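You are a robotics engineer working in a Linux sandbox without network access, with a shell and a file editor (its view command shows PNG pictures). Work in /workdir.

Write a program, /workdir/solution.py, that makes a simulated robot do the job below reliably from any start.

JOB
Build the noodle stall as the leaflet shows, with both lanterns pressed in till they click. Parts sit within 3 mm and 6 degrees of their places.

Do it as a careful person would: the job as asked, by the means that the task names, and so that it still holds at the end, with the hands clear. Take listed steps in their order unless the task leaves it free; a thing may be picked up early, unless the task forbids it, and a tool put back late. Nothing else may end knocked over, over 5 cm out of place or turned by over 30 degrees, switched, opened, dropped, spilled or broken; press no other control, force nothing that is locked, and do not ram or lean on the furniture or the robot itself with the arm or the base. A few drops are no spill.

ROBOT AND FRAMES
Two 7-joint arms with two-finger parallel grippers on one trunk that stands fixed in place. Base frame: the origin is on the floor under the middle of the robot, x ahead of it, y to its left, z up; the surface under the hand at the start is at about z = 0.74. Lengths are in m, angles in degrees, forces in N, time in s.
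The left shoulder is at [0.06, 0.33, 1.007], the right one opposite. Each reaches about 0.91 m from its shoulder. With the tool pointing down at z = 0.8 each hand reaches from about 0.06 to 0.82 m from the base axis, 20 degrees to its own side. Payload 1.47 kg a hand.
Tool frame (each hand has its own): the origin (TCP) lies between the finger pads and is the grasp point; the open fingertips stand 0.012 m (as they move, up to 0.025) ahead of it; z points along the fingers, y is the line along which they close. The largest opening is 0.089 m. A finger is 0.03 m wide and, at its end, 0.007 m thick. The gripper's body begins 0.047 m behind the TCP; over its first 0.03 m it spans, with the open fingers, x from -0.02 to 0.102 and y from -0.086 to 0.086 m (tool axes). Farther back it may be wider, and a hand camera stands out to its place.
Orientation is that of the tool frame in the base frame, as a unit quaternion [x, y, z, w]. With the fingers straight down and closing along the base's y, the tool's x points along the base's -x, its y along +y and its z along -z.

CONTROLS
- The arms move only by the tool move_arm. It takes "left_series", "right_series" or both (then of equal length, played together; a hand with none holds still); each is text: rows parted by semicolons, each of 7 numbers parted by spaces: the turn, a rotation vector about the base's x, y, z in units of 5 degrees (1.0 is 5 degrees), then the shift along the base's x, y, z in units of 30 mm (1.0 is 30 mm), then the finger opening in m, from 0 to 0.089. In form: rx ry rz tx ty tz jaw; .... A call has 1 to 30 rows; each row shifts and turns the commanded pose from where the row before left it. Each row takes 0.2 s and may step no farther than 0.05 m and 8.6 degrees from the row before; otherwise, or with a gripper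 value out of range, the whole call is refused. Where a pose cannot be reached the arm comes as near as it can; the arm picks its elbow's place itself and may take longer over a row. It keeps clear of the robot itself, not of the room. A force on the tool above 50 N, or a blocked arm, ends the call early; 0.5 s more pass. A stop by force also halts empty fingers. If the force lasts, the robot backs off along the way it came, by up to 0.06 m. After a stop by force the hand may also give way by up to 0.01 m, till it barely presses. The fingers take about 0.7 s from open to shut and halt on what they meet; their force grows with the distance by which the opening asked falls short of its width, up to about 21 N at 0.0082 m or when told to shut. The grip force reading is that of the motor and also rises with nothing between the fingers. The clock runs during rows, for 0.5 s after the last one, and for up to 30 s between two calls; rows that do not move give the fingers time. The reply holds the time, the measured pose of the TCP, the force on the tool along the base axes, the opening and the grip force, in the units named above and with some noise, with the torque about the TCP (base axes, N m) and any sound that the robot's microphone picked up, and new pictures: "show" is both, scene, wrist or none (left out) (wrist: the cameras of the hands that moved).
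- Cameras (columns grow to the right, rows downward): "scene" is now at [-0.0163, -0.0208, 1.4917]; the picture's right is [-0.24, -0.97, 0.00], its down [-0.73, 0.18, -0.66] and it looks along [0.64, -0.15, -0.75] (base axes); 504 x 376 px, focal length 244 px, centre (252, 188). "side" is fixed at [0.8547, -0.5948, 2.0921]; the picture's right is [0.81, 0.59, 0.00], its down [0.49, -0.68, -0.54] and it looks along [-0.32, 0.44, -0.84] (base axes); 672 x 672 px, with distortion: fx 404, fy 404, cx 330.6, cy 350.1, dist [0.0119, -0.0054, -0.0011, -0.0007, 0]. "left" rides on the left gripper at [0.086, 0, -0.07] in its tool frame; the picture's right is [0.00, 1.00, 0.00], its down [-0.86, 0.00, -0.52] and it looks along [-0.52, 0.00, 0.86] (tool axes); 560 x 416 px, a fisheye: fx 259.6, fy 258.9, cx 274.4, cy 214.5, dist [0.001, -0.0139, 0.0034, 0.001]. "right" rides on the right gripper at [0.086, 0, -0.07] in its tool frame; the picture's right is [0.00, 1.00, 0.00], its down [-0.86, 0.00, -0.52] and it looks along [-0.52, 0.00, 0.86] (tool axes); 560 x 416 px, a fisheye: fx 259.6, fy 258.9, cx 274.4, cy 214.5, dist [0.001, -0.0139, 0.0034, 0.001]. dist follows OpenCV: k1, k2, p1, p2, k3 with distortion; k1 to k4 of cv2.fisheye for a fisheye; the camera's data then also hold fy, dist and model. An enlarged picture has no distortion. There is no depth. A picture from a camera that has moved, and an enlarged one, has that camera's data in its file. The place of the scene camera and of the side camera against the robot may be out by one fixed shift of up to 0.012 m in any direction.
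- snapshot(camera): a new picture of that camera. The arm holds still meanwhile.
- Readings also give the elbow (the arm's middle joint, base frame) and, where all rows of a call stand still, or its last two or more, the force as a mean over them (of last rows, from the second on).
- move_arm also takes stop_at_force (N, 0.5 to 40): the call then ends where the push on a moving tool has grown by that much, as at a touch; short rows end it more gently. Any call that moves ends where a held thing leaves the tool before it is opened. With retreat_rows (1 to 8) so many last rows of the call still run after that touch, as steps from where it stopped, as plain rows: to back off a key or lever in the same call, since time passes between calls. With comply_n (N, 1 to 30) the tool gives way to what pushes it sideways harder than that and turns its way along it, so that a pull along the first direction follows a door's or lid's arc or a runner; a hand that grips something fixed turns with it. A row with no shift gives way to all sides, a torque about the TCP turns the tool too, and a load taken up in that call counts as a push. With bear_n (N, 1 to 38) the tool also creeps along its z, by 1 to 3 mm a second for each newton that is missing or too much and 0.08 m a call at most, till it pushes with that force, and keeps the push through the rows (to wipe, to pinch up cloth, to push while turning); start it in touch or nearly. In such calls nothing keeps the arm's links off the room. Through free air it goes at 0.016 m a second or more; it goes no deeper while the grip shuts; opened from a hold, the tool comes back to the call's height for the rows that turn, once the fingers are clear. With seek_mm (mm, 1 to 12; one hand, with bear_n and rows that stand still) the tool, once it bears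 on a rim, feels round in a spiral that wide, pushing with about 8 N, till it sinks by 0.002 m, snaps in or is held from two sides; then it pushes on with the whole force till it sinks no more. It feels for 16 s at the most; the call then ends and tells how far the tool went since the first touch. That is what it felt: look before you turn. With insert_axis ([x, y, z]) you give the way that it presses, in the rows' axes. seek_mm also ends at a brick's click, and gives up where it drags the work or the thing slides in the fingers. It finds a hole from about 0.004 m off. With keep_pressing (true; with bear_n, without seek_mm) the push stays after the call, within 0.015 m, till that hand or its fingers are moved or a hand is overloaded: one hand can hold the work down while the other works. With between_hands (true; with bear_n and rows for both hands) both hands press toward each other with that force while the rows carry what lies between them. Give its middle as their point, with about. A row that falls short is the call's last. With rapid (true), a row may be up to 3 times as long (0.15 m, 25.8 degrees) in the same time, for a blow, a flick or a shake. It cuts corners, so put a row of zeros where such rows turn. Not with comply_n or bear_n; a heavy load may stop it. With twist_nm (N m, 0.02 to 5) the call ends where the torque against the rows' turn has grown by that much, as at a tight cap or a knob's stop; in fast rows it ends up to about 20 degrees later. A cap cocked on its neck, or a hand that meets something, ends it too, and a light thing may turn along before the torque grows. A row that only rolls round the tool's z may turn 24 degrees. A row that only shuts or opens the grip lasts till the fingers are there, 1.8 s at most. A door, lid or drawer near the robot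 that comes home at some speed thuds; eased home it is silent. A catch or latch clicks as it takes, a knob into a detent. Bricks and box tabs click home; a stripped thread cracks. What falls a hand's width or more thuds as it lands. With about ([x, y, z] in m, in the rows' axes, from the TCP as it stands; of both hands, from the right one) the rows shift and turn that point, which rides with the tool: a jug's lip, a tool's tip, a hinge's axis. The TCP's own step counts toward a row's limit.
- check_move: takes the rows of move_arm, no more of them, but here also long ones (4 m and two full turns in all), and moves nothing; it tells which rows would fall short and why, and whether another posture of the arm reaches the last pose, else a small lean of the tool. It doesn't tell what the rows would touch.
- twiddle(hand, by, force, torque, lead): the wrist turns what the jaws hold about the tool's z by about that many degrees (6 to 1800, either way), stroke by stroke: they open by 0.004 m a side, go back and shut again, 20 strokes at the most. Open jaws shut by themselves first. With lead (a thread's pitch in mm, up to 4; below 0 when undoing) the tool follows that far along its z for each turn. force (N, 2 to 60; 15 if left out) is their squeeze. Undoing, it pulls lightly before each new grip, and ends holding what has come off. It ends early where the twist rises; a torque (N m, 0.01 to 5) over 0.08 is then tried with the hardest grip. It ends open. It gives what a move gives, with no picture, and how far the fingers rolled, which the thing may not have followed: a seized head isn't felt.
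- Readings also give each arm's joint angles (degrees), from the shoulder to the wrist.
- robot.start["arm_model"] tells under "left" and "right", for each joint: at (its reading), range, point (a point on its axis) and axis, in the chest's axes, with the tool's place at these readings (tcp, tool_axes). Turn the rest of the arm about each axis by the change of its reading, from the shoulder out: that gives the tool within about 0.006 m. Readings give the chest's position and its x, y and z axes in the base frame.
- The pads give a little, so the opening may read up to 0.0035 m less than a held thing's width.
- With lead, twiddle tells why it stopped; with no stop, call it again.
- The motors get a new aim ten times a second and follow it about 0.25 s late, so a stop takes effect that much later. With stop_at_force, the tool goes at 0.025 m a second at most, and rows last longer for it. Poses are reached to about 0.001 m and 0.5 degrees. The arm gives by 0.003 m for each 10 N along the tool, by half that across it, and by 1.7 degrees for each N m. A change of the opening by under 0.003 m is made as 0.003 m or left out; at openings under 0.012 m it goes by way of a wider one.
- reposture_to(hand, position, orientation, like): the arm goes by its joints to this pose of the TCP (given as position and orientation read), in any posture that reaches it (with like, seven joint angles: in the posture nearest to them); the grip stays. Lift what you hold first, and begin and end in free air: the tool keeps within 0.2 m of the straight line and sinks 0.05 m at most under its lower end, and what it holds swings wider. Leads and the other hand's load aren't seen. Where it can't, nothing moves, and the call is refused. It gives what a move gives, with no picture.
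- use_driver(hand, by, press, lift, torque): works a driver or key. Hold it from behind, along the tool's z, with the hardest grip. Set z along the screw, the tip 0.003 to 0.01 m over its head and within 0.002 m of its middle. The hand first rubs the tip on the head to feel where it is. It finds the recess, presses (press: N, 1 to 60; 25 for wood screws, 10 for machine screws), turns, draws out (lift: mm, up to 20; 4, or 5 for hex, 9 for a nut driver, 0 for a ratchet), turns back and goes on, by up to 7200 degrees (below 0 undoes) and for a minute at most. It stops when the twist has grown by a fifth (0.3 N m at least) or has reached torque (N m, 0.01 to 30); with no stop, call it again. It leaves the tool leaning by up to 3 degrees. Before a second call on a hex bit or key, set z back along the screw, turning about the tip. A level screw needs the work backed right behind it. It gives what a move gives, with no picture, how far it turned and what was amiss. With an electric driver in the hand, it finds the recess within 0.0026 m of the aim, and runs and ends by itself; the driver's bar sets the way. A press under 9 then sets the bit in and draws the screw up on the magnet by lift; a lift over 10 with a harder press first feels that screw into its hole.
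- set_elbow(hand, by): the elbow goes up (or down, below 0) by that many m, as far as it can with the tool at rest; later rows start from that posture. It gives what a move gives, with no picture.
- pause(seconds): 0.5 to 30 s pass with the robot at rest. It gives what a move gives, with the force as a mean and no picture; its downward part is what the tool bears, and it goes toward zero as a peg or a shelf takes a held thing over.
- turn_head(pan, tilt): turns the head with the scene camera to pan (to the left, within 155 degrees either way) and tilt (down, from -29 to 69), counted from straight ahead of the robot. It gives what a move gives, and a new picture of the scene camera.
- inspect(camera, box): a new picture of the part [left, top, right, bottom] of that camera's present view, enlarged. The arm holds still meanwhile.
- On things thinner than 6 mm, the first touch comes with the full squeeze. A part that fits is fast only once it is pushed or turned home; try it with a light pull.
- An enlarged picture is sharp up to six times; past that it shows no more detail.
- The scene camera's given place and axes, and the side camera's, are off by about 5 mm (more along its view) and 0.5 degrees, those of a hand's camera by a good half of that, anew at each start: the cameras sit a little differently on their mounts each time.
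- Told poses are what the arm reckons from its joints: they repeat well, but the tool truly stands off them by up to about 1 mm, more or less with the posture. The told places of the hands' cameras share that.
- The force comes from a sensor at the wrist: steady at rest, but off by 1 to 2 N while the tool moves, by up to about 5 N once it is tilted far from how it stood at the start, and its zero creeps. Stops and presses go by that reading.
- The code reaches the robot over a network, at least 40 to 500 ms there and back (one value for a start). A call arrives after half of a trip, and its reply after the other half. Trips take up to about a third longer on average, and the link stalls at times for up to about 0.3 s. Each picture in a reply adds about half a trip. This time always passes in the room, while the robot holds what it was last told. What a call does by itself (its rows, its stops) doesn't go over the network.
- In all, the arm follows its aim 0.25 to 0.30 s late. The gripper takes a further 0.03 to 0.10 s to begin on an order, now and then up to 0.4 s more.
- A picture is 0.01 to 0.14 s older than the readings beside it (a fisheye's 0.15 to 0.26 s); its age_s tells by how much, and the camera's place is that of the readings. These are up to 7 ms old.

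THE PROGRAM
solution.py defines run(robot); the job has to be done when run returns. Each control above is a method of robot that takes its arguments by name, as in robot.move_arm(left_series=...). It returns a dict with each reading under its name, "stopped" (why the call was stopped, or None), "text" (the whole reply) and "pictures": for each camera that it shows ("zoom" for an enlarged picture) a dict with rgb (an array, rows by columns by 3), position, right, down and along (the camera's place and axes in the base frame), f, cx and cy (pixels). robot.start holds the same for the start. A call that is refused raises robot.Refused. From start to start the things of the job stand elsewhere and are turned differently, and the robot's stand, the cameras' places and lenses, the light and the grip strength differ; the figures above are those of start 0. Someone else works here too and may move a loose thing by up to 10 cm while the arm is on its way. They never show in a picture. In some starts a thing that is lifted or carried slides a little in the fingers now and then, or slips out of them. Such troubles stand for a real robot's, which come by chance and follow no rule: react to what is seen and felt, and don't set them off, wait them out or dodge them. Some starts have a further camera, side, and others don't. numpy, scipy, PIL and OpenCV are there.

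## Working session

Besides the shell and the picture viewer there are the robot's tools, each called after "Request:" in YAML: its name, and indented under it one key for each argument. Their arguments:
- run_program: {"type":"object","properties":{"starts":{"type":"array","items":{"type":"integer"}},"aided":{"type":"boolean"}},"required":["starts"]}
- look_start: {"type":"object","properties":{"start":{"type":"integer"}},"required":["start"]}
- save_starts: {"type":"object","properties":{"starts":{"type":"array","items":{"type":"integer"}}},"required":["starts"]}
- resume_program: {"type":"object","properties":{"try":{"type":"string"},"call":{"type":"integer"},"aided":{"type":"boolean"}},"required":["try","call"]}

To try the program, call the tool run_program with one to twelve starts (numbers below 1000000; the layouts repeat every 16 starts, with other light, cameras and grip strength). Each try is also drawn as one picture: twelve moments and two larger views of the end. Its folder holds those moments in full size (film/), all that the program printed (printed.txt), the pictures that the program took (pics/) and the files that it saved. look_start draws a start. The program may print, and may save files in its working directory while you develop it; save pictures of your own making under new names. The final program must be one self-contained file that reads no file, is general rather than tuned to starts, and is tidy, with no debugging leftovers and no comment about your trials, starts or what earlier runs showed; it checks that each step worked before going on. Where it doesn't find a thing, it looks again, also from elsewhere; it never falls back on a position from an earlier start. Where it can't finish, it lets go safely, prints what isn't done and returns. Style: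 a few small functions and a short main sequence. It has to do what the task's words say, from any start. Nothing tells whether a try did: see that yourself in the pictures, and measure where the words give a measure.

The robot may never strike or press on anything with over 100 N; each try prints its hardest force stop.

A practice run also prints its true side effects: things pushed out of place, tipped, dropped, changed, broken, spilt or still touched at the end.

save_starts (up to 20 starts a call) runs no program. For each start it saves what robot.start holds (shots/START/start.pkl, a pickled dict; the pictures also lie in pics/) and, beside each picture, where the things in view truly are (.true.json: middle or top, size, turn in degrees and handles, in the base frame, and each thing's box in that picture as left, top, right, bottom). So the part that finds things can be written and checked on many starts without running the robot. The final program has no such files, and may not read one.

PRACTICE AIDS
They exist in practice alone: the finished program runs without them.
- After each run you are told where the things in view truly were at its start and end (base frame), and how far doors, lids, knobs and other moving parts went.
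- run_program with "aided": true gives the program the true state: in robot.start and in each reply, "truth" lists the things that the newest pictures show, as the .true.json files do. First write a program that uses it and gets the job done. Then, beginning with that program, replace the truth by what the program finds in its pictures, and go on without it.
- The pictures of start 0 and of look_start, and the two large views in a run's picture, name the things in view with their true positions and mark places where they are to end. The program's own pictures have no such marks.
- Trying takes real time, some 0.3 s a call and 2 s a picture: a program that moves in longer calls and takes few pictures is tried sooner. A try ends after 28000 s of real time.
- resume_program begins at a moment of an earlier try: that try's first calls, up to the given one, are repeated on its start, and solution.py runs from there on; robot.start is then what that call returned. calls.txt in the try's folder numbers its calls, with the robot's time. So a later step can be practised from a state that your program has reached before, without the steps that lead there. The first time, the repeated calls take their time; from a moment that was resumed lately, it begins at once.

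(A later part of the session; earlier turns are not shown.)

View /workdir/all_scene.png

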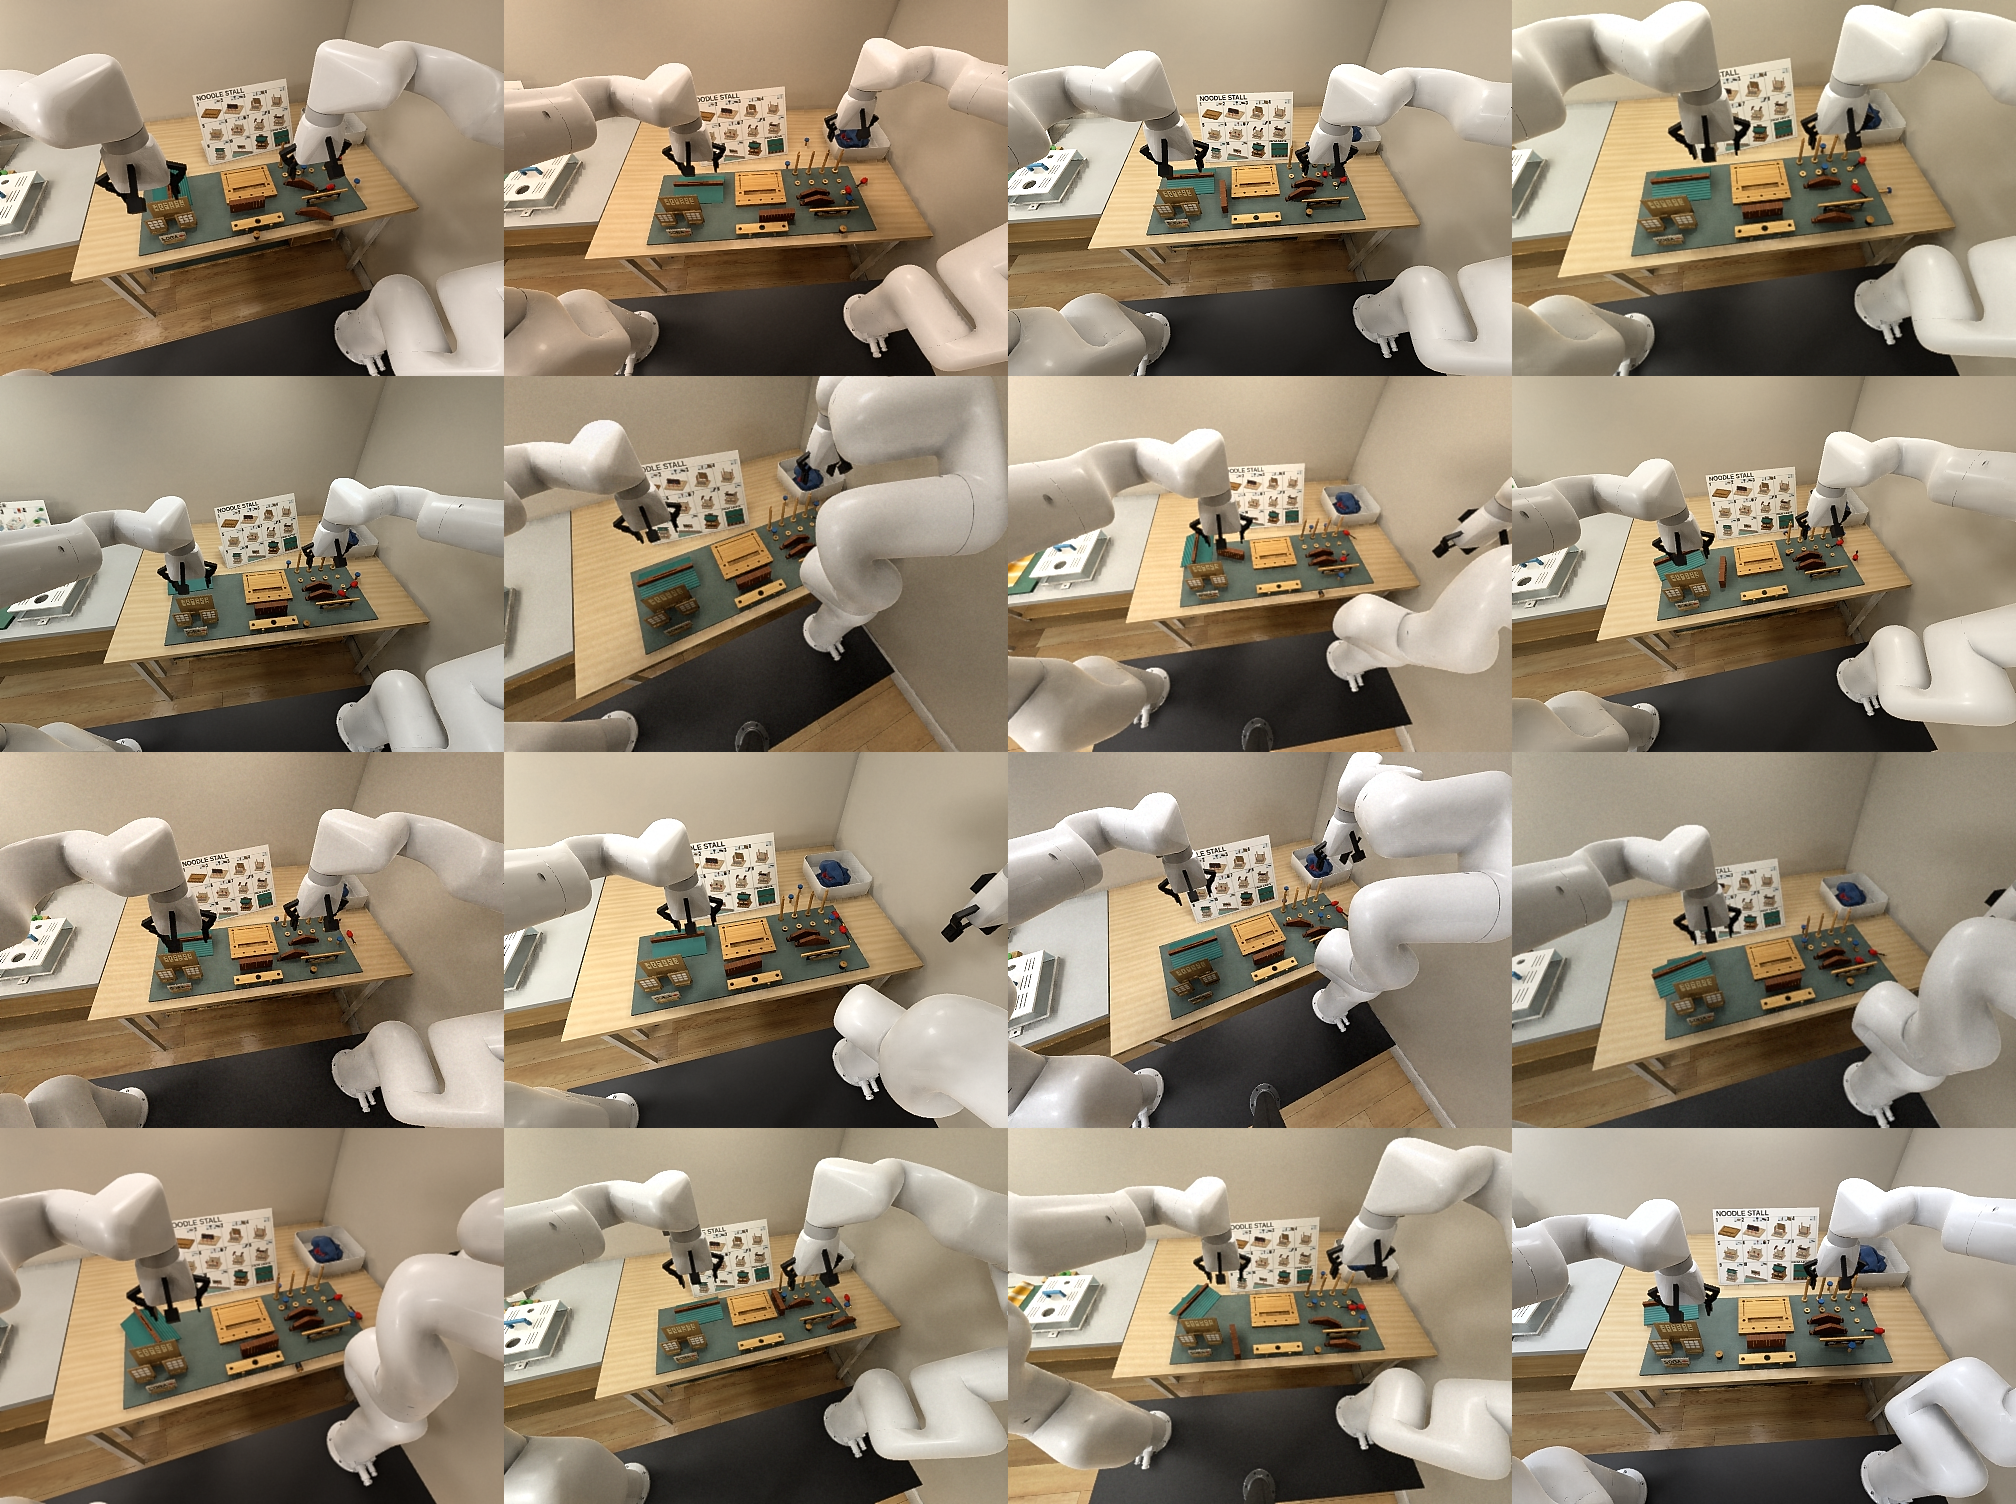

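```bash
cd /workdir; python3 - <<'E'
import json,glob,pickle
for s in range(16):
    th={}
    for f in glob.glob(f'shots/{s}/pics/*.true.json'):
        for t in json.load(open(f))['things']:
            th[(t['name'],tuple(t['centre']))]=t
    pl=[t for t in th.values() if t['name']=='counter plank'][0]['centre']
    print('START',s,'plank',pl, set(t['name'] for t in th.values())-{'counter plank','counter block','gable beam','menu wall','noodle pot','peg stool','shop curtain','stall post','window wall'})
    print('  ',' | '.join(f"{t['name'].split()[1]} {1000*(t['centre'][0]-pl[0]):.0f},{1000*(t['centre'][1]-pl[1]):.0f},{1000*t['centre'][2]:.0f} y{t['yaw']:.0f} t{t['tilt']}" for k,t in sorted(th.items()) if t['name'] in('counter block','gable beam','noodle pot','peg stool')))
E
cat > solution.py <<'E'
import numpy as np
from PIL import Image
def run(robot):
    r=robot.inspect(camera='scene',box=[205,75,310,180])
    r=robot.inspect(camera='scene',box=[210,85,260,135])
    r=robot.inspect(camera='scene',box=[250,80,300,130])
    r=robot.inspect(camera='scene',box=[210,120,260,170])
    r=robot.inspect(camera='scene',box=[250,120,300,170])
    r=robot.inspect(camera='scene',box=[215,160,305,250])
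    r=robot.inspect(camera='scene',box=[290,140,400,240])
    r=robot.inspect(camera='scene',box=[130,160,230,260])
    print(r['text'])
    print({k:v for k,v in r['pictures']['zoom'].items() if k!='rgb'}, r['pictures']['zoom']['rgb'].shape)
    print([a for a in dir(robot) if not a.startswith('_')])
E
```

```text
START 0 plank [0.465, -0.152, 0.762] set()
   block 76,22,775 y89 t0 | beam -17,-211,774 y-26 t0 | beam 131,-212,774 y151 t0 | pot -48,16,755 y30 t0 | stool 88,-435,761 y-111 t0 | stool 207,-252,770 y-91 t0 | stool 313,-192,761 y-42 t0
START 1 plank [0.365, -0.052, 0.762] set()
   block 42,-58,775 y-89 t0 | beam 100,-230,774 y0 t0 | beam 138,-222,774 y-175 t0 | pot -28,-291,764 y-61 t0 | stool 92,-349,770 y-97 t0 | stool 307,-141,761 y-130 t0 | stool 461,-261,761 y-141 t0
START 2 plank [0.415, -0.002, 0.762] set()
   block 105,125,775 y-175 t0 | beam 100,-192,774 y16 t0 | beam 150,-230,774 y0 t0 | pot 7,-206,764 y81 t0 | stool 237,-400,770 y108 t0 | stool 321,-248,749 y74 t79 | stool 392,-280,761 y-1 t0
START 3 plank [0.315, -0.052, 0.762] set()
   block 59,0,775 y-90 t0 | beam 5,-225,774 y-5 t0 | beam 150,-230,774 y0 t0 | pot -16,-340,764 y-163 t0 | stool 98,-446,749 y172 t78 | stool 206,-249,770 y-50 t0 | stool 318,-275,761 y75 t0
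START 4 plank [0.415, -0.152, 0.762] set()
   block 59,0,775 y-90 t0 | beam 100,-230,774 y0 t0 | beam 150,-230,774 y0 t0 | pot -23,-124,764 y-1 t0 | stool 188,-435,761 y53 t0 | stool 311,-138,761 y94 t0 | stool 347,-331,761 y13 t0
START 5 plank [0.265, -0.202, 0.762] set()
   block 59,0,775 y-90 t0 | beam 100,-230,774 y0 t0 | beam 150,-230,774 y0 t0 | pot 9,-219,764 y101 t0 | stool 224,-171,770 y-19 t0 | stool 282,-418,770 y-47 t0 | stool 386,-315,761 y-69 t0
START 6 plank [0.365, -0.152, 0.762] set()
   block 201,194,775 y-112 t0 | beam 100,-230,774 y0 t0 | beam 150,-230,774 y0 t0 | pot -55,-172,751 y85 t87 | stool 6,-272,770 y-103 t0 | stool 319,-235,761 y-140 t0 | stool 320,-315,761 y-40 t0
START 7 plank [0.415, -0.102, 0.762] set()
   block 130,154,775 y174 t0 | beam 100,-230,774 y0 t0 | beam 150,-230,774 y0 t0 | pot 191,-149,764 y56 t0 | stool 251,-444,761 y54 t0 | stool 320,-179,753 y82 t92 | stool 353,-306,761 y139 t180
START 8 plank [0.415, -0.102, 0.762] set()
   block 59,0,775 y-90 t0 | beam 80,-161,774 y4 t0 | beam 150,-230,774 y0 t0 | pot -1,-222,764 y-139 t0 | stool 119,-377,770 y-4 t0 | stool 283,-135,770 y154 t0 | stool 393,-274,761 y-135 t0
START 9 plank [0.365, -0.102, 0.762] set()
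   block 56,30,775 y95 t0 | beam 111,-254,774 y-6 t0 | beam 150,-230,774 y0 t0 | pot -11,-322,764 y105 t0 | stool 200,-365,770 y93 t0 | stool 365,-244,761 y179 t0 | stool 421,-306,761 y-74 t0
START 10 plank [0.265, -0.202, 0.762] set()
   block 59,0,775 y-90 t0 | beam 86,-253,774 y169 t0 | beam 160,-197,774 y154 t0 | pot 4,-242,764 y-59 t0 | stool 151,-302,770 y-5 t0 | stool 297,-191,770 y3 t0 | stool 378,-243,761 y157 t0
START 11 plank [0.365, -0.202, 0.762] set()
   block 59,0,775 y-90 t0 | beam 100,-230,774 y0 t0 | beam 150,-230,774 y0 t0 | pot 6,-241,764 y-106 t0 | stool 158,-344,770 y140 t0 | stool 226,-146,770 y-115 t0 | stool 311,-178,761 y-78 t0
START 12 plank [0.365, -0.152, 0.762] set()
   block 52,-31,775 y93 t0 | beam 100,-230,774 y0 t0 | beam 150,-230,774 y0 t0 | pot -53,-135,751 y87 t87 | stool 78,-395,770 y-152 t0 | stool 216,-190,770 y70 t0 | stool 298,-191,770 y-86 t0
START 13 plank [0.415, -0.152, 0.762] set()
   block 179,-130,775 y-179 t0 | beam 2,-365,774 y4 t0 | beam 150,-230,774 y0 t0 | pot 14,-213,764 y-146 t0 | stool 74,-421,770 y-162 t0 | stool 205,-170,770 y-90 t0 | stool 430,-321,761 y-86 t0
START 14 plank [0.315, -0.102, 0.762] set()
   block 33,164,775 y-171 t0 | beam -6,-256,774 y170 t0 | beam 102,-214,774 y166 t0 | pot -21,-151,764 y-58 t0 | stool 103,-367,770 y64 t0 | stool 201,-185,770 y10 t0 | stool 381,-271,761 y110 t0
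START 15 plank [0.415, -0.052, 0.762] set()
   block 59,0,775 y-90 t0 | beam 100,-230,774 y0 t0 | beam 150,-230,774 y0 t0 | pot 20,159,764 y122 t0 | stool 19,-286,770 y0 t0 | stool 224,-224,770 y153 t0 | stool 330,-285,761 y-36 t0
```

Request:
run_program:
  starts: [15]

```text
start 15: the program ran to its end; ended at 1 s after 8 calls; force stops 0; side effects: none; picture: runs/002_start15/film.png
truly, at the start (base frame, m): stall post middle [0.68, -0.222, 0.817], turned -90.0 degrees; stall post middle [0.68, -0.282, 0.817], turned -90.0 degrees; stall post middle [0.68, -0.342, 0.817], turned -90.0 degrees; stall post middle [0.68, -0.402, 0.817], turned -90.0 degrees; peg stool middle [0.745, -0.337, 0.761], turned -36.0 degrees; peg stool middle [0.639, -0.276, 0.77], turned 153.0 degrees; peg stool middle [0.434, -0.338, 0.77], turned 0.0 degrees; menu wall middle [0.51, 0.243, 0.803], turned -90.0 degrees; window wall middle [0.462, 0.293, 0.788], turned -90.0 degrees; window wall middle [0.462, 0.193, 0.788], turned -90.0 degrees; counter block middle [0.474, -0.052, 0.775], turned -90.0 degrees; counter plank middle [0.415, -0.052, 0.762], turned -90.0 degrees; noodle pot middle [0.435, 0.107, 0.764], turned 122.0 degrees; gable beam middle [0.565, -0.282, 0.774], turned 0.0 degrees; gable beam middle [0.515, -0.282, 0.774], turned 0.0 degrees; shop curtain middle [0.462, -0.327, 0.77], turned -90.0 degrees
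truly, at the end (base frame, m): stall post middle [0.68, -0.222, 0.817], turned -90.0 degrees; stall post middle [0.68, -0.282, 0.817], turned -90.0 degrees; stall post middle [0.68, -0.342, 0.817], turned -90.0 degrees; stall post middle [0.68, -0.402, 0.817], turned -90.0 degrees; peg stool middle [0.745, -0.337, 0.761], turned -36.0 degrees; peg stool middle [0.639, -0.276, 0.77], turned 153.0 degrees; peg stool middle [0.434, -0.338, 0.77], turned 0.0 degrees; menu wall middle [0.51, 0.243, 0.803], turned -90.0 degrees; window wall middle [0.462, 0.293, 0.788], turned -90.0 degrees; window wall middle [0.462, 0.193, 0.788], turned -90.0 degrees; counter block middle [0.474, -0.052, 0.775], turned -90.0 degrees; counter plank middle [0.415, -0.052, 0.762], turned -90.0 degrees; noodle pot middle [0.435, 0.107, 0.764], turned 122.0 degrees; gable beam middle [0.565, -0.282, 0.774], turned 0.0 degrees; gable beam middle [0.515, -0.282, 0.774], turned 0.0 degrees; shop curtain middle [0.462, -0.327, 0.77], turned -90.0 degrees
3.76 times; it has an f, cx and cy of its own
{'position': array([-0.016 , -0.0057,  1.4892]), 'right': array([-0.0659, -0.9978,  0.    ]), 'down': array([-0.7723,  0.051 , -0.6333]), 'along': array([ 0.6319, -0.0417, -0.7739]), 'f': 949.3, 'cx': 522.7, 'cy': 105.3, 'age_s': 0.018} (376, 504, 3)
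['Refused', 'start']
```

```bash
cd /workdir; ls -R runs | head -50; cat runs/002_start15/calls.txt; cat runs/002_start15/printed.txt; python3 -c "
from PIL import Image
import glob
fs=sorted(glob.glob('runs/002_start15/pics/*zoom*.png'))
W=Image.new('RGB',(504*3,376*3))
for s,f in enumerate(fs):
    im=Image.open(f);print(im.size)
    W.paste(im,(s%3*504,s//3*376))
W.save('v.png')
"
```

```text
runs:
002_start15

runs/002_start15:
calls.txt
film
film.png
pics
printed.txt
solution.py

runs/002_start15/film:
00_0s.png
01_0s.png
02_0s.png
03_0s.png
04_0s.png
05_0s.png
06_1s.png
07_1s.png
08_1s.png
09_1s.png
10_1s.png
11_1s.png

runs/002_start15/pics:
000_left.json
000_left.png
000_right.json
000_right.png
000_scene.json
000_scene.png
000_side.json
000_side.png
001_zoom.json
001_zoom.png
002_zoom.json
002_zoom.png
003_zoom.json
003_zoom.png
004_zoom.json
004_zoom.png
005_zoom.json
005_zoom.png
006_zoom.json
006_zoom.png
007_zoom.json
007_zoom.png
008_zoom.json
008_zoom.png
1 0.1 s inspect
2 0.2 s inspect
3 0.4 s inspect
4 0.5 s inspect
5 0.6 s inspect
6 0.8 s inspect
7 0.9 s inspect
8 1.0 s inspect
3.76 times; it has an f, cx and cy of its own
{'position': array([-0.016 , -0.0057,  1.4892]), 'right': array([-0.0659, -0.9978,  0.    ]), 'down': array([-0.7723,  0.051 , -0.6333]), 'along': array([ 0.6319, -0.0417, -0.7739]), 'f': 949.3, 'cx': 522.7, 'cy': 105.3, 'age_s': 0.018} (376, 504, 3)
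['Refused', 'start']
(504, 376)
(504, 376)
(504, 376)
(504, 376)
(504, 376)
(504, 376)
(504, 376)
(504, 376)
```

View /workdir/v.png

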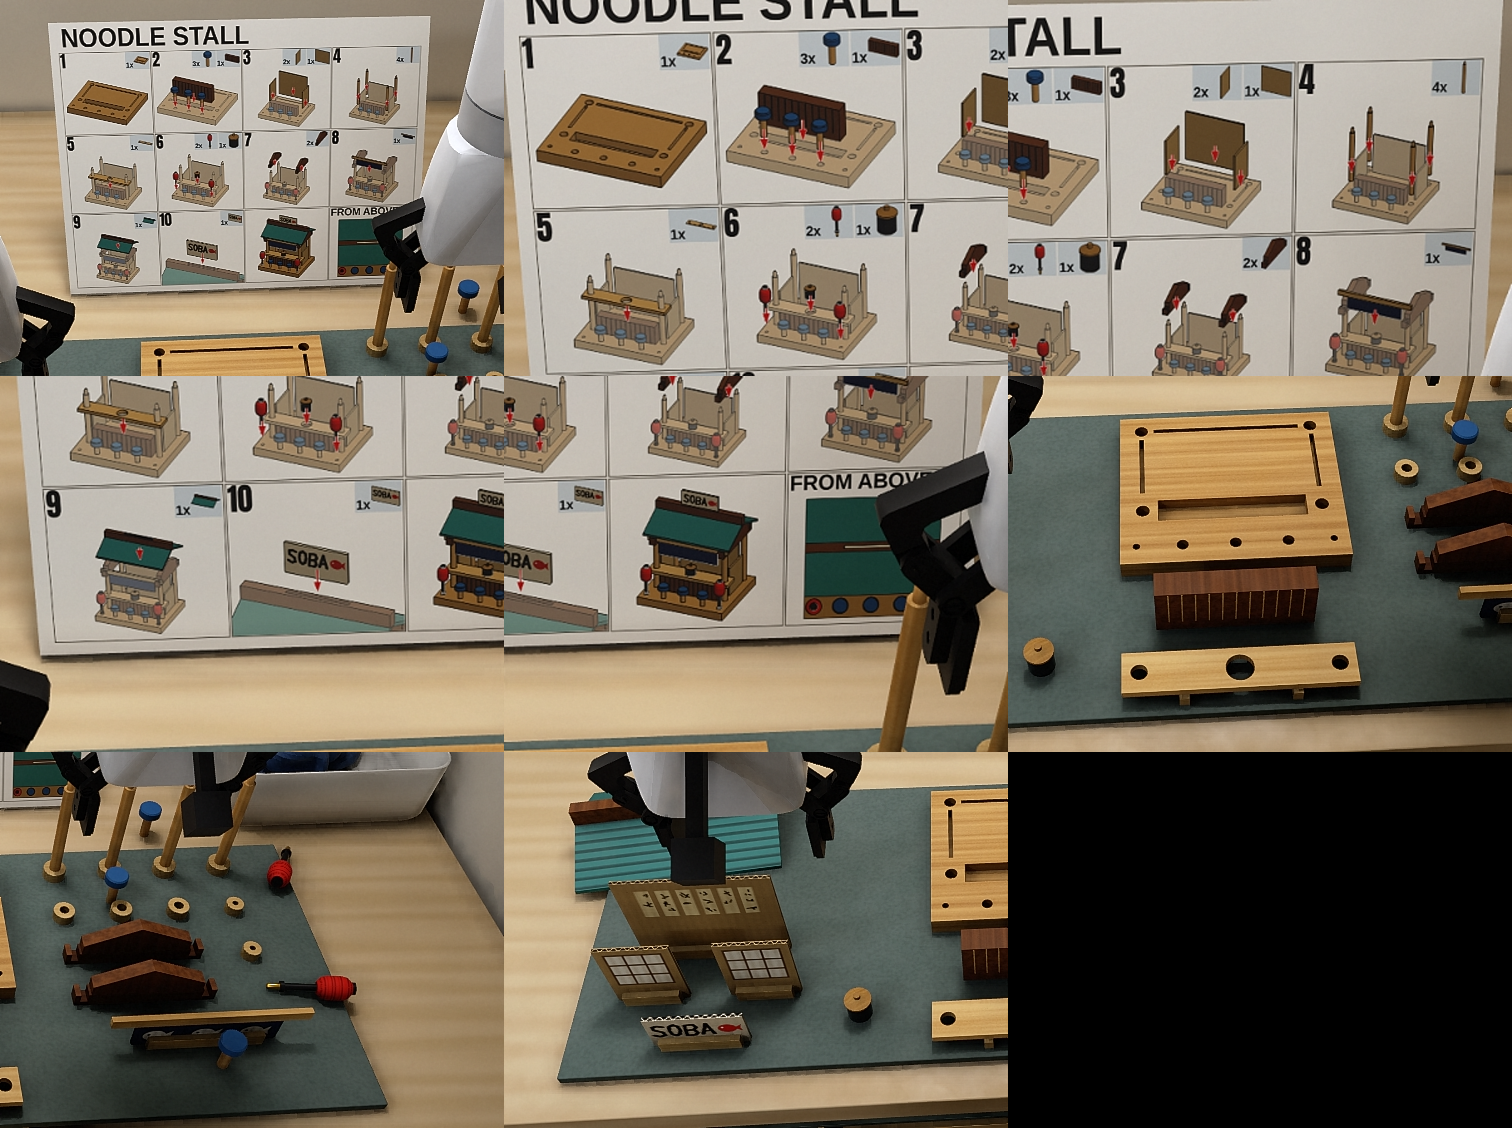

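View /workdir/runs/002_start15/film.png

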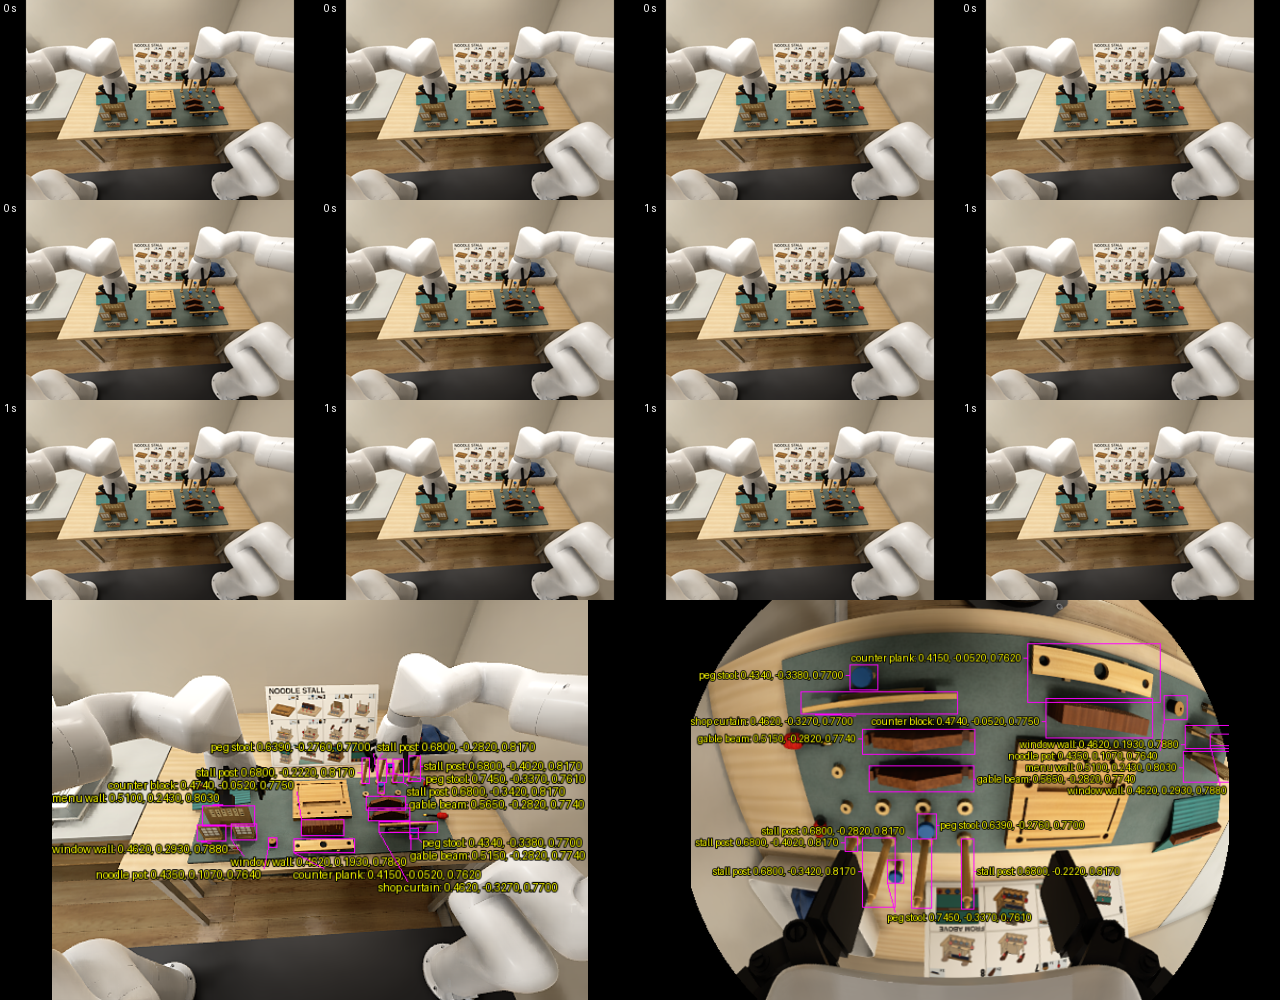

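```bash
mkdir -p /workdir/dev && cd /workdir && cat > dev/explib.py <<'E'
import numpy as np, time
from scipy.spatial.transform import Rotation as Rot
DOWN=np.array([[-1.,0,0],[0,1,0],[0,0,-1]])
def rz(a): return Rot.from_euler('z',a,degrees=True).as_matrix()
def ry(a): return Rot.from_euler('y',a,degrees=True).as_matrix()
def rx(a): return Rot.from_euler('x',a,degrees=True).as_matrix()
class Hand:
    def __init__(s,robot,name):
        s.robot,s.name=robot,name; s.read(robot.start); s.jaw=0.089
        p=robot.start['pictures'].get(name)
        if p is not None:
            s.cp=s.R.T@(p['position']-s.p); s.cR=s.R.T@np.c_[p['right'],p['down'],p['along']]; s.cam={k:v for k,v in p.items() if k!='rgb'}
    def read(s,r):
        s.r=r; s.p=np.array(r[s.name+'_position']); s.R=Rot.from_quat(r[s.name+'_orientation']).as_matrix()
    def rows(s,p,R,jaw=None,step=0.045,astep=8,p0=None,R0=None):
        p0=s.p if p0 is None else p0; R0=s.R if R0 is None else R0
        d=np.array(p)-p0; w=Rot.from_matrix(R@R0.T).as_rotvec(degrees=True)
        n=int(max(1,np.ceil(np.linalg.norm(d)/step),np.ceil(np.linalg.norm(w)/astep)))
        return [list(w/n/5)+list(d/n/0.03)+[s.jaw if jaw is None else jaw]]*n
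    def run(s,rows,**kw):
        for i in range(0,len(rows),30):
            t=';'.join(' '.join('%.5f'%v for v in r) for r in rows[i:i+30])
            r=s.robot.move_arm(**{s.name+'_series':t},**kw); s.read(r); s.jaw=rows[i:i+30][-1][6]
            if r['stopped']: print('stopped',r['stopped']); break
        return r
    def go(s,p,R=None,jaw=None,step=0.045,**kw):
        R=s.R if R is None else R
        r=s.run(s.rows(p,R,jaw,step),**kw)
        e=s.p-np.array(p); a=np.linalg.norm(Rot.from_matrix(R@s.R.T).as_rotvec(degrees=True))
        if np.linalg.norm(e)>0.0015 or a>0.6: print('  miss',np.round(e*1000,1),round(a,2),r['text'][:0])
        return r
    def px(s,X):
        c=s.cR.T@(s.R.T@(np.array(X)-s.p)-s.cp); th=np.arctan2(np.hypot(c[0],c[1]),c[2]); k=s.cam['dist']
        td=th*(1+k[0]*th**2+k[1]*th**4+k[2]*th**6+k[3]*th**8); u=c[:2]/max(np.hypot(c[0],c[1]),1e-9)*td
        return np.array([s.cam['cx']+s.cam['f']*u[0],s.cam['cy']+s.cam['fy']*u[1]]),np.linalg.norm(c)
    def zoom(s,X,half):
        c,d=s.px(X); w=max(47,s.cam['f']*np.arctan(half/d)); h=w*416/560
        b=[int(np.clip(v,0,m)) for v,m in zip([c[0]-w,c[1]-h,c[0]+w,c[1]+h],[560,416,560,416])]
        return s.robot.inspect(camera=s.name,box=b)
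    def campose(s,X,dist,az,el,off=0):
        """camera at dist from X, coming from azimuth az (0: camera on robot side), elevation el"""
        along=rz(az)@np.array([np.cos(np.radians(el)),0,-np.sin(np.radians(el))])
        C=np.array(X)-along*dist
        e2=el+off
        al=rz(az)@np.array([np.cos(np.radians(e2)),0,-np.sin(np.radians(e2))]); right=rz(az)@np.array([0,1.,0])
        Rc=np.c_[right,np.cross(al,right),al]; R=Rc@s.cR.T
        return C-R@s.cp,R
E
cat > dev/e1.py <<'E'
def run(robot):
    H=Hand(robot,'right'); L=Hand(robot,'left')
    print(H.cp,H.cR)
    L.go([0.35,0.45,1.1],DOWN)
    t=time.time()
    r=H.go([0.55,-0.052,1.0],DOWN,show='wrist'); print(r['text'],time.time()-t)
    t=time.time();r=H.zoom([0.58,-0.052,0.76],0.13); print(r['text'],time.time()-t, {k:v for k,v in r['pictures']['zoom'].items() if k!='rgb'})
    robot.turn_head(pan=-3,tilt=40)
    H.go([0.45,-0.35,1.05],DOWN)
    r=robot.snapshot(camera='scene')
    H.go([0.60,-0.052,1.0],ry(-30)@DOWN,show='wrist')
    for z in (0.95,0.88,0.81):
        for y in (0.07,-0.01,-0.09,-0.17):
            H.zoom([0.80+(z-0.75)*0.3,y,z],0.045)
E
cat dev/explib.py dev/e1.py > solution.py
cat > dev/mont.py <<'E'
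import sys,glob
from PIL import Image,ImageDraw
# usage: mont.py cols scale files...
cols=int(sys.argv[1]); sc=float(sys.argv[2]); fs=sys.argv[3:]
ims=[Image.open(f).convert('RGB') for f in fs]
w=int(max(i.size[0] for i in ims)*sc); h=int(max(i.size[1] for i in ims)*sc)
W=Image.new('RGB',(w*cols,h*((len(ims)+cols-1)//cols)))
for k,(f,i) in enumerate(zip(fs,ims)):
    if sc!=1: i=i.resize((int(i.size[0]*sc),int(i.size[1]*sc)),Image.LANCZOS)
    ImageDraw.Draw(i).text((3,3),f.split('/')[-1][:-4],fill=(255,0,255))
    W.paste(i,(k%cols*w,k//cols*h))
W.save('/workdir/v.png')
E
```

```text
(no output)
```

Request:
run_program:
  starts: [15]

```text
start 15: the program ran to its end; ended at 12 s after 19 calls; force stops 0; side effects: none; picture: runs/003_start15/film.png
truly, at the start (base frame, m): stall post middle [0.68, -0.222, 0.817], turned -90.0 degrees; stall post middle [0.68, -0.282, 0.817], turned -90.0 degrees; stall post middle [0.68, -0.342, 0.817], turned -90.0 degrees; stall post middle [0.68, -0.402, 0.817], turned -90.0 degrees; peg stool middle [0.745, -0.337, 0.761], turned -36.0 degrees; peg stool middle [0.639, -0.276, 0.77], turned 153.0 degrees; peg stool middle [0.434, -0.338, 0.77], turned 0.0 degrees; menu wall middle [0.51, 0.243, 0.803], turned -90.0 degrees; window wall middle [0.462, 0.293, 0.788], turned -90.0 degrees; window wall middle [0.462, 0.193, 0.788], turned -90.0 degrees; counter block middle [0.474, -0.052, 0.775], turned -90.0 degrees; counter plank middle [0.415, -0.052, 0.762], turned -90.0 degrees; noodle pot middle [0.435, 0.107, 0.764], turned 122.0 degrees; gable beam middle [0.565, -0.282, 0.774], turned 0.0 degrees; gable beam middle [0.515, -0.282, 0.774], turned 0.0 degrees; shop curtain middle [0.462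, -0.327, 0.77], turned -90.0 degrees
truly, at the end (base frame, m): stall post middle [0.68, -0.222, 0.817], turned -90.0 degrees; stall post middle [0.68, -0.282, 0.817], turned -90.0 degrees; stall post middle [0.68, -0.342, 0.817], turned -90.0 degrees; stall post middle [0.68, -0.402, 0.817], turned -90.0 degrees; peg stool middle [0.745, -0.337, 0.761], turned -36.0 degrees; peg stool middle [0.639, -0.276, 0.77], turned 153.0 degrees; peg stool middle [0.434, -0.338, 0.77], turned 0.0 degrees; menu wall middle [0.51, 0.243, 0.803], turned -90.0 degrees; window wall middle [0.462, 0.293, 0.788], turned -90.0 degrees; window wall middle [0.462, 0.193, 0.788], turned -90.0 degrees; counter block middle [0.474, -0.052, 0.775], turned -90.0 degrees; counter plank middle [0.415, -0.052, 0.762], turned -90.0 degrees; noodle pot middle [0.435, 0.107, 0.764], turned 122.0 degrees; gable beam middle [0.565, -0.282, 0.774], turned 0.0 degrees; gable beam middle [0.515, -0.282, 0.774], turned 0.0 degrees; shop curtain middle [0.462, -0.327, 0.77], turned -90.0 degrees
[ 0.0859  0.     -0.0698] [[ 6.000e-04 -8.557e-01 -5.175e-01]
 [ 1.000e+00 -4.000e-04  1.700e-03]
 [-1.700e-03 -5.175e-01  8.557e-01]]
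clock: 4.6
left_position: [0.3494, 0.4498, 1.1001]
left_orientation: [0.0, 1.0, 0.0, 0.0]
left_contact_force: [0.2, -0.1, -0.1]
left_wrist_torque: [0.01, 0.02, 0.01]
left_gripper_width: 0.0887
left_gripper_force: 0.2
left_joint angles: [44.1, -48.7, -39.7, 121.8, -29.0, 98.3, -169.2]
left_elbow: [-0.0559, 0.489, 1.2309]
right_position: [0.5499, -0.053, 1.0002]
right_orientation: [0.0, 1.0, 0.0, 0.0]
right_contact_force: [-0.1, -0.2, -0.3]
right_wrist_torque: [0.03, -0.02, 0.0]
right_gripper_width: 0.0887
right_gripper_force: 0.1
right_joint angles: [-21.4, 33.3, 68.5, 88.1, -31.3, 80.0, -130.7]
right_elbow: [0.2429, -0.349, 1.2409]
right joints allow a turn about the tool's z of: [320.0, -60.0]
chest position: [0.0, -0.0, 1.007]
chest axes: [[1.0, 0.0, 0.0], [0.0, 1.0, 0.0], [0.0, 0.0, 1.0]]
head pan, tilt: [-3.8, 50.7] 1.3241980075836182
2.53 times; it has an f, cx and cy of its own 0.4916386604309082 {'position': array([ 0.4641, -0.0529,  1.0704]), 'right': array([-3.e-04,  1.e+00,  9.e-04]), 'down': array([ 8.556e-01, -2.000e-04,  5.177e-01]), 'along': array([ 0.5177,  0.001 , -0.8556]), 'f': 657.1, 'cx': 281.0, 'cy': 422.9, 'age_s': 0.259}
```

```bash
cd /workdir; ls runs/003_start15/pics | grep png | tr '\n' ' '; python3 dev/mont.py 4 0.8 $(ls runs/003_start15/pics/*.png | tail -n +5)
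```

```text
000_left.png 000_right.png 000_scene.png 000_side.png 002_right.png 003_zoom.png 004_scene.png 006_scene.png 007_right.png 008_zoom.png 009_zoom.png 010_zoom.png 011_zoom.png 012_zoom.png 013_zoom.png 014_zoom.png 015_zoom.png 016_zoom.png 017_zoom.png 018_zoom.png 019_zoom.png 
```

View /workdir/v.png

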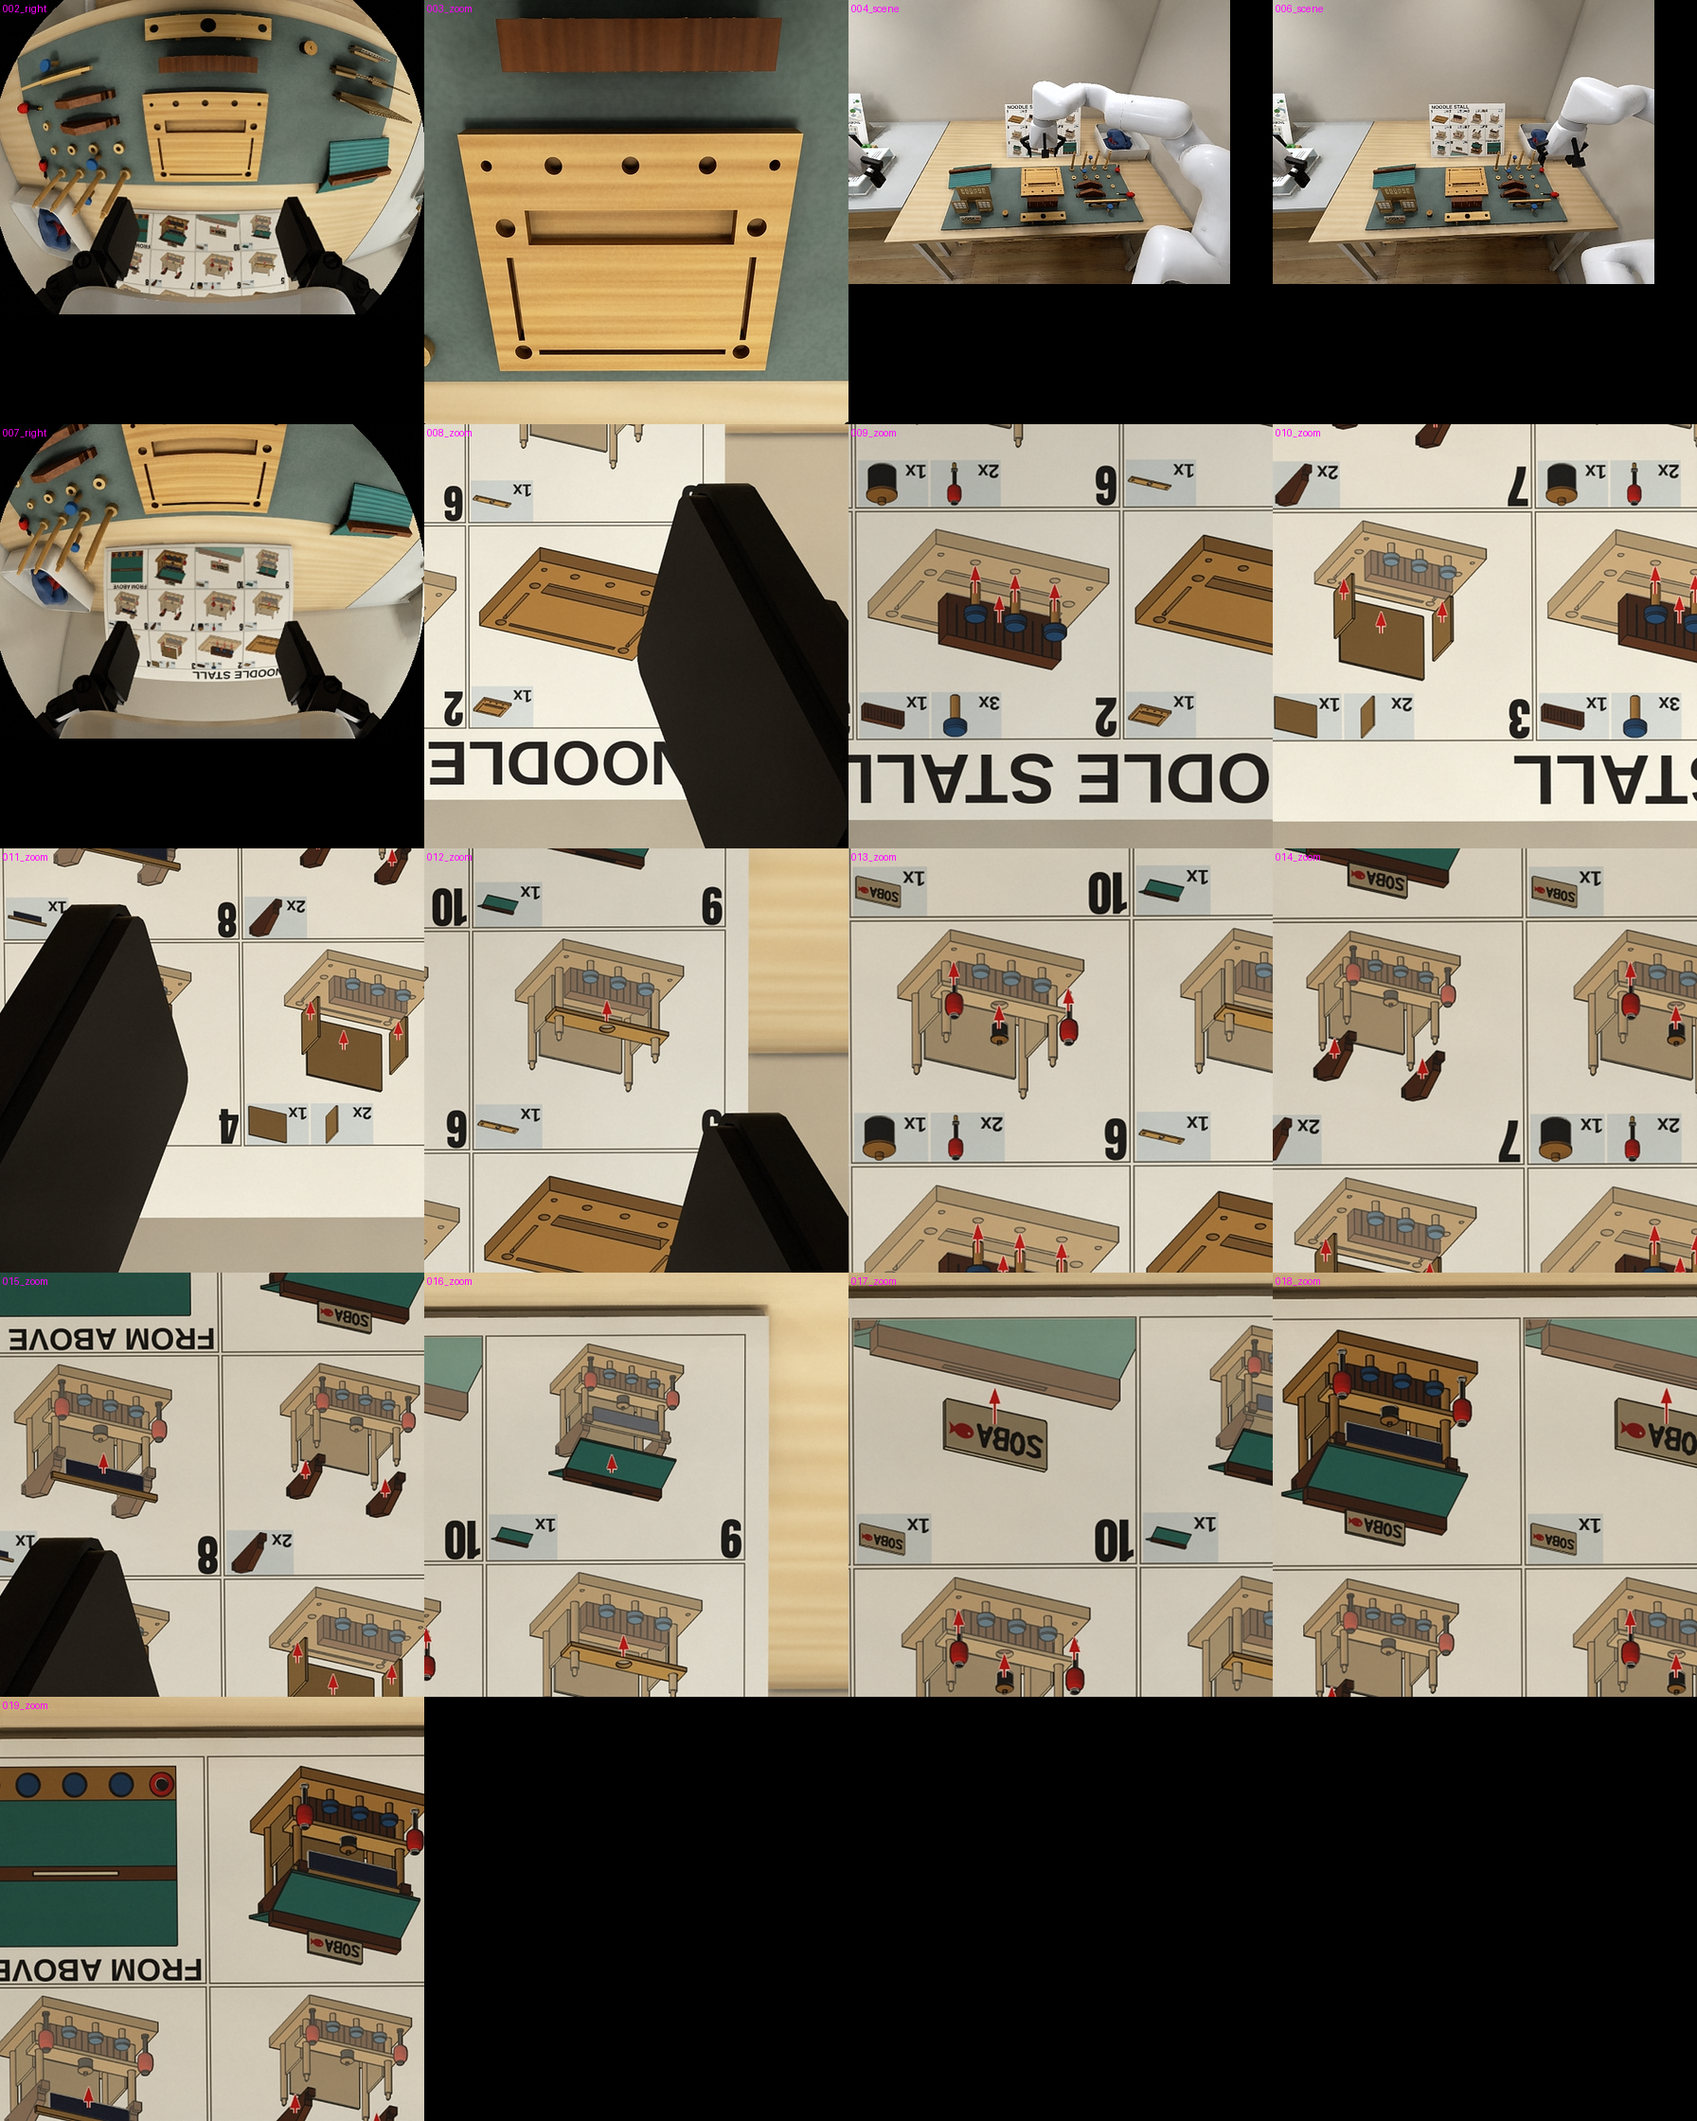

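```bash
cd /workdir && cat > dev/e2.py <<'E'
def run(robot):
    H=Hand(robot,'right'); L=Hand(robot,'left')
    L.go([0.30,0.50,1.1],DOWN)
    P=np.array([0.265,-0.202,0.749])
    B=P+[0.162,0,0.016]
    def at(X,d,az,el,off=None):
        off=58.85-el if off is None else off
        p,R=H.campose(X,d,az,el,off)
        # turn in steps so that the wrist keeps its winding
        cur=at.az; n=int(np.ceil(abs(az-cur)/90))
        p0=H.p.copy()
        if n>1:
            for i in range(1,n): H.go(p0+(p-p0)*i/n+[0,0,0.03],rz(cur+(az-cur)*i/n)@DOWN)
        at.az=az
        if p[2]<0.915: print('low',p); p[2]=0.915
        H.go(p,R); H.go(p,R)
    at.az=0
    k=0
    for az,el,d in [(0,90,0.25),(0,60,0.28),(40,70,0.27),(-45,60,0.28),(-90,70,0.27),(-135,80,0.25),(-180,80,0.25),(-225,85,0.26),(-180,90,0.33),(-90,90,0.25),(0,75,0.35)]:
        at(B,d,az,el); H.zoom(B,0.16)
        if el==90 and az==0:
            for dx in(-0.045,0.045):
                for dy in(-0.05,0.05): H.zoom(B+[dx,dy,0],0.07)
    print('parts')
    things={'block':([0.059,0,0.03],0.09),'plank':([0,0,0.015],0.11),'gable':([0.125,-0.23,0.03],0.09),'curtain':([0.047,-0.275,0.025],0.11),
      'menu':([0.095,0.295,0.06],0.1),'win':([0.047,0.245,0.04],0.06),'sign':([0,0.295,0.02],0.06),'roof':([0.2,0.295,0.03],0.13),'pot':([0.009,-0.219,0.015],0.03),
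      'stool':([0.224,-0.171,0.02],0.03),'post':([0.265,-0.23,0.07],0.1)}
    for n,(o,half) in things.items():
        X=P+o
        for az,el,d in [(0,90,0.23),(0,45,0.3),(-90,50,0.28)]:
            if n=='post': d+=0.03
            at(X,d,az,el); r=H.zoom(X,half*1.3); 
        print(n,H.r['clock'])
E
cat dev/explib.py dev/e2.py > solution.py
```

```text
(no output)
```

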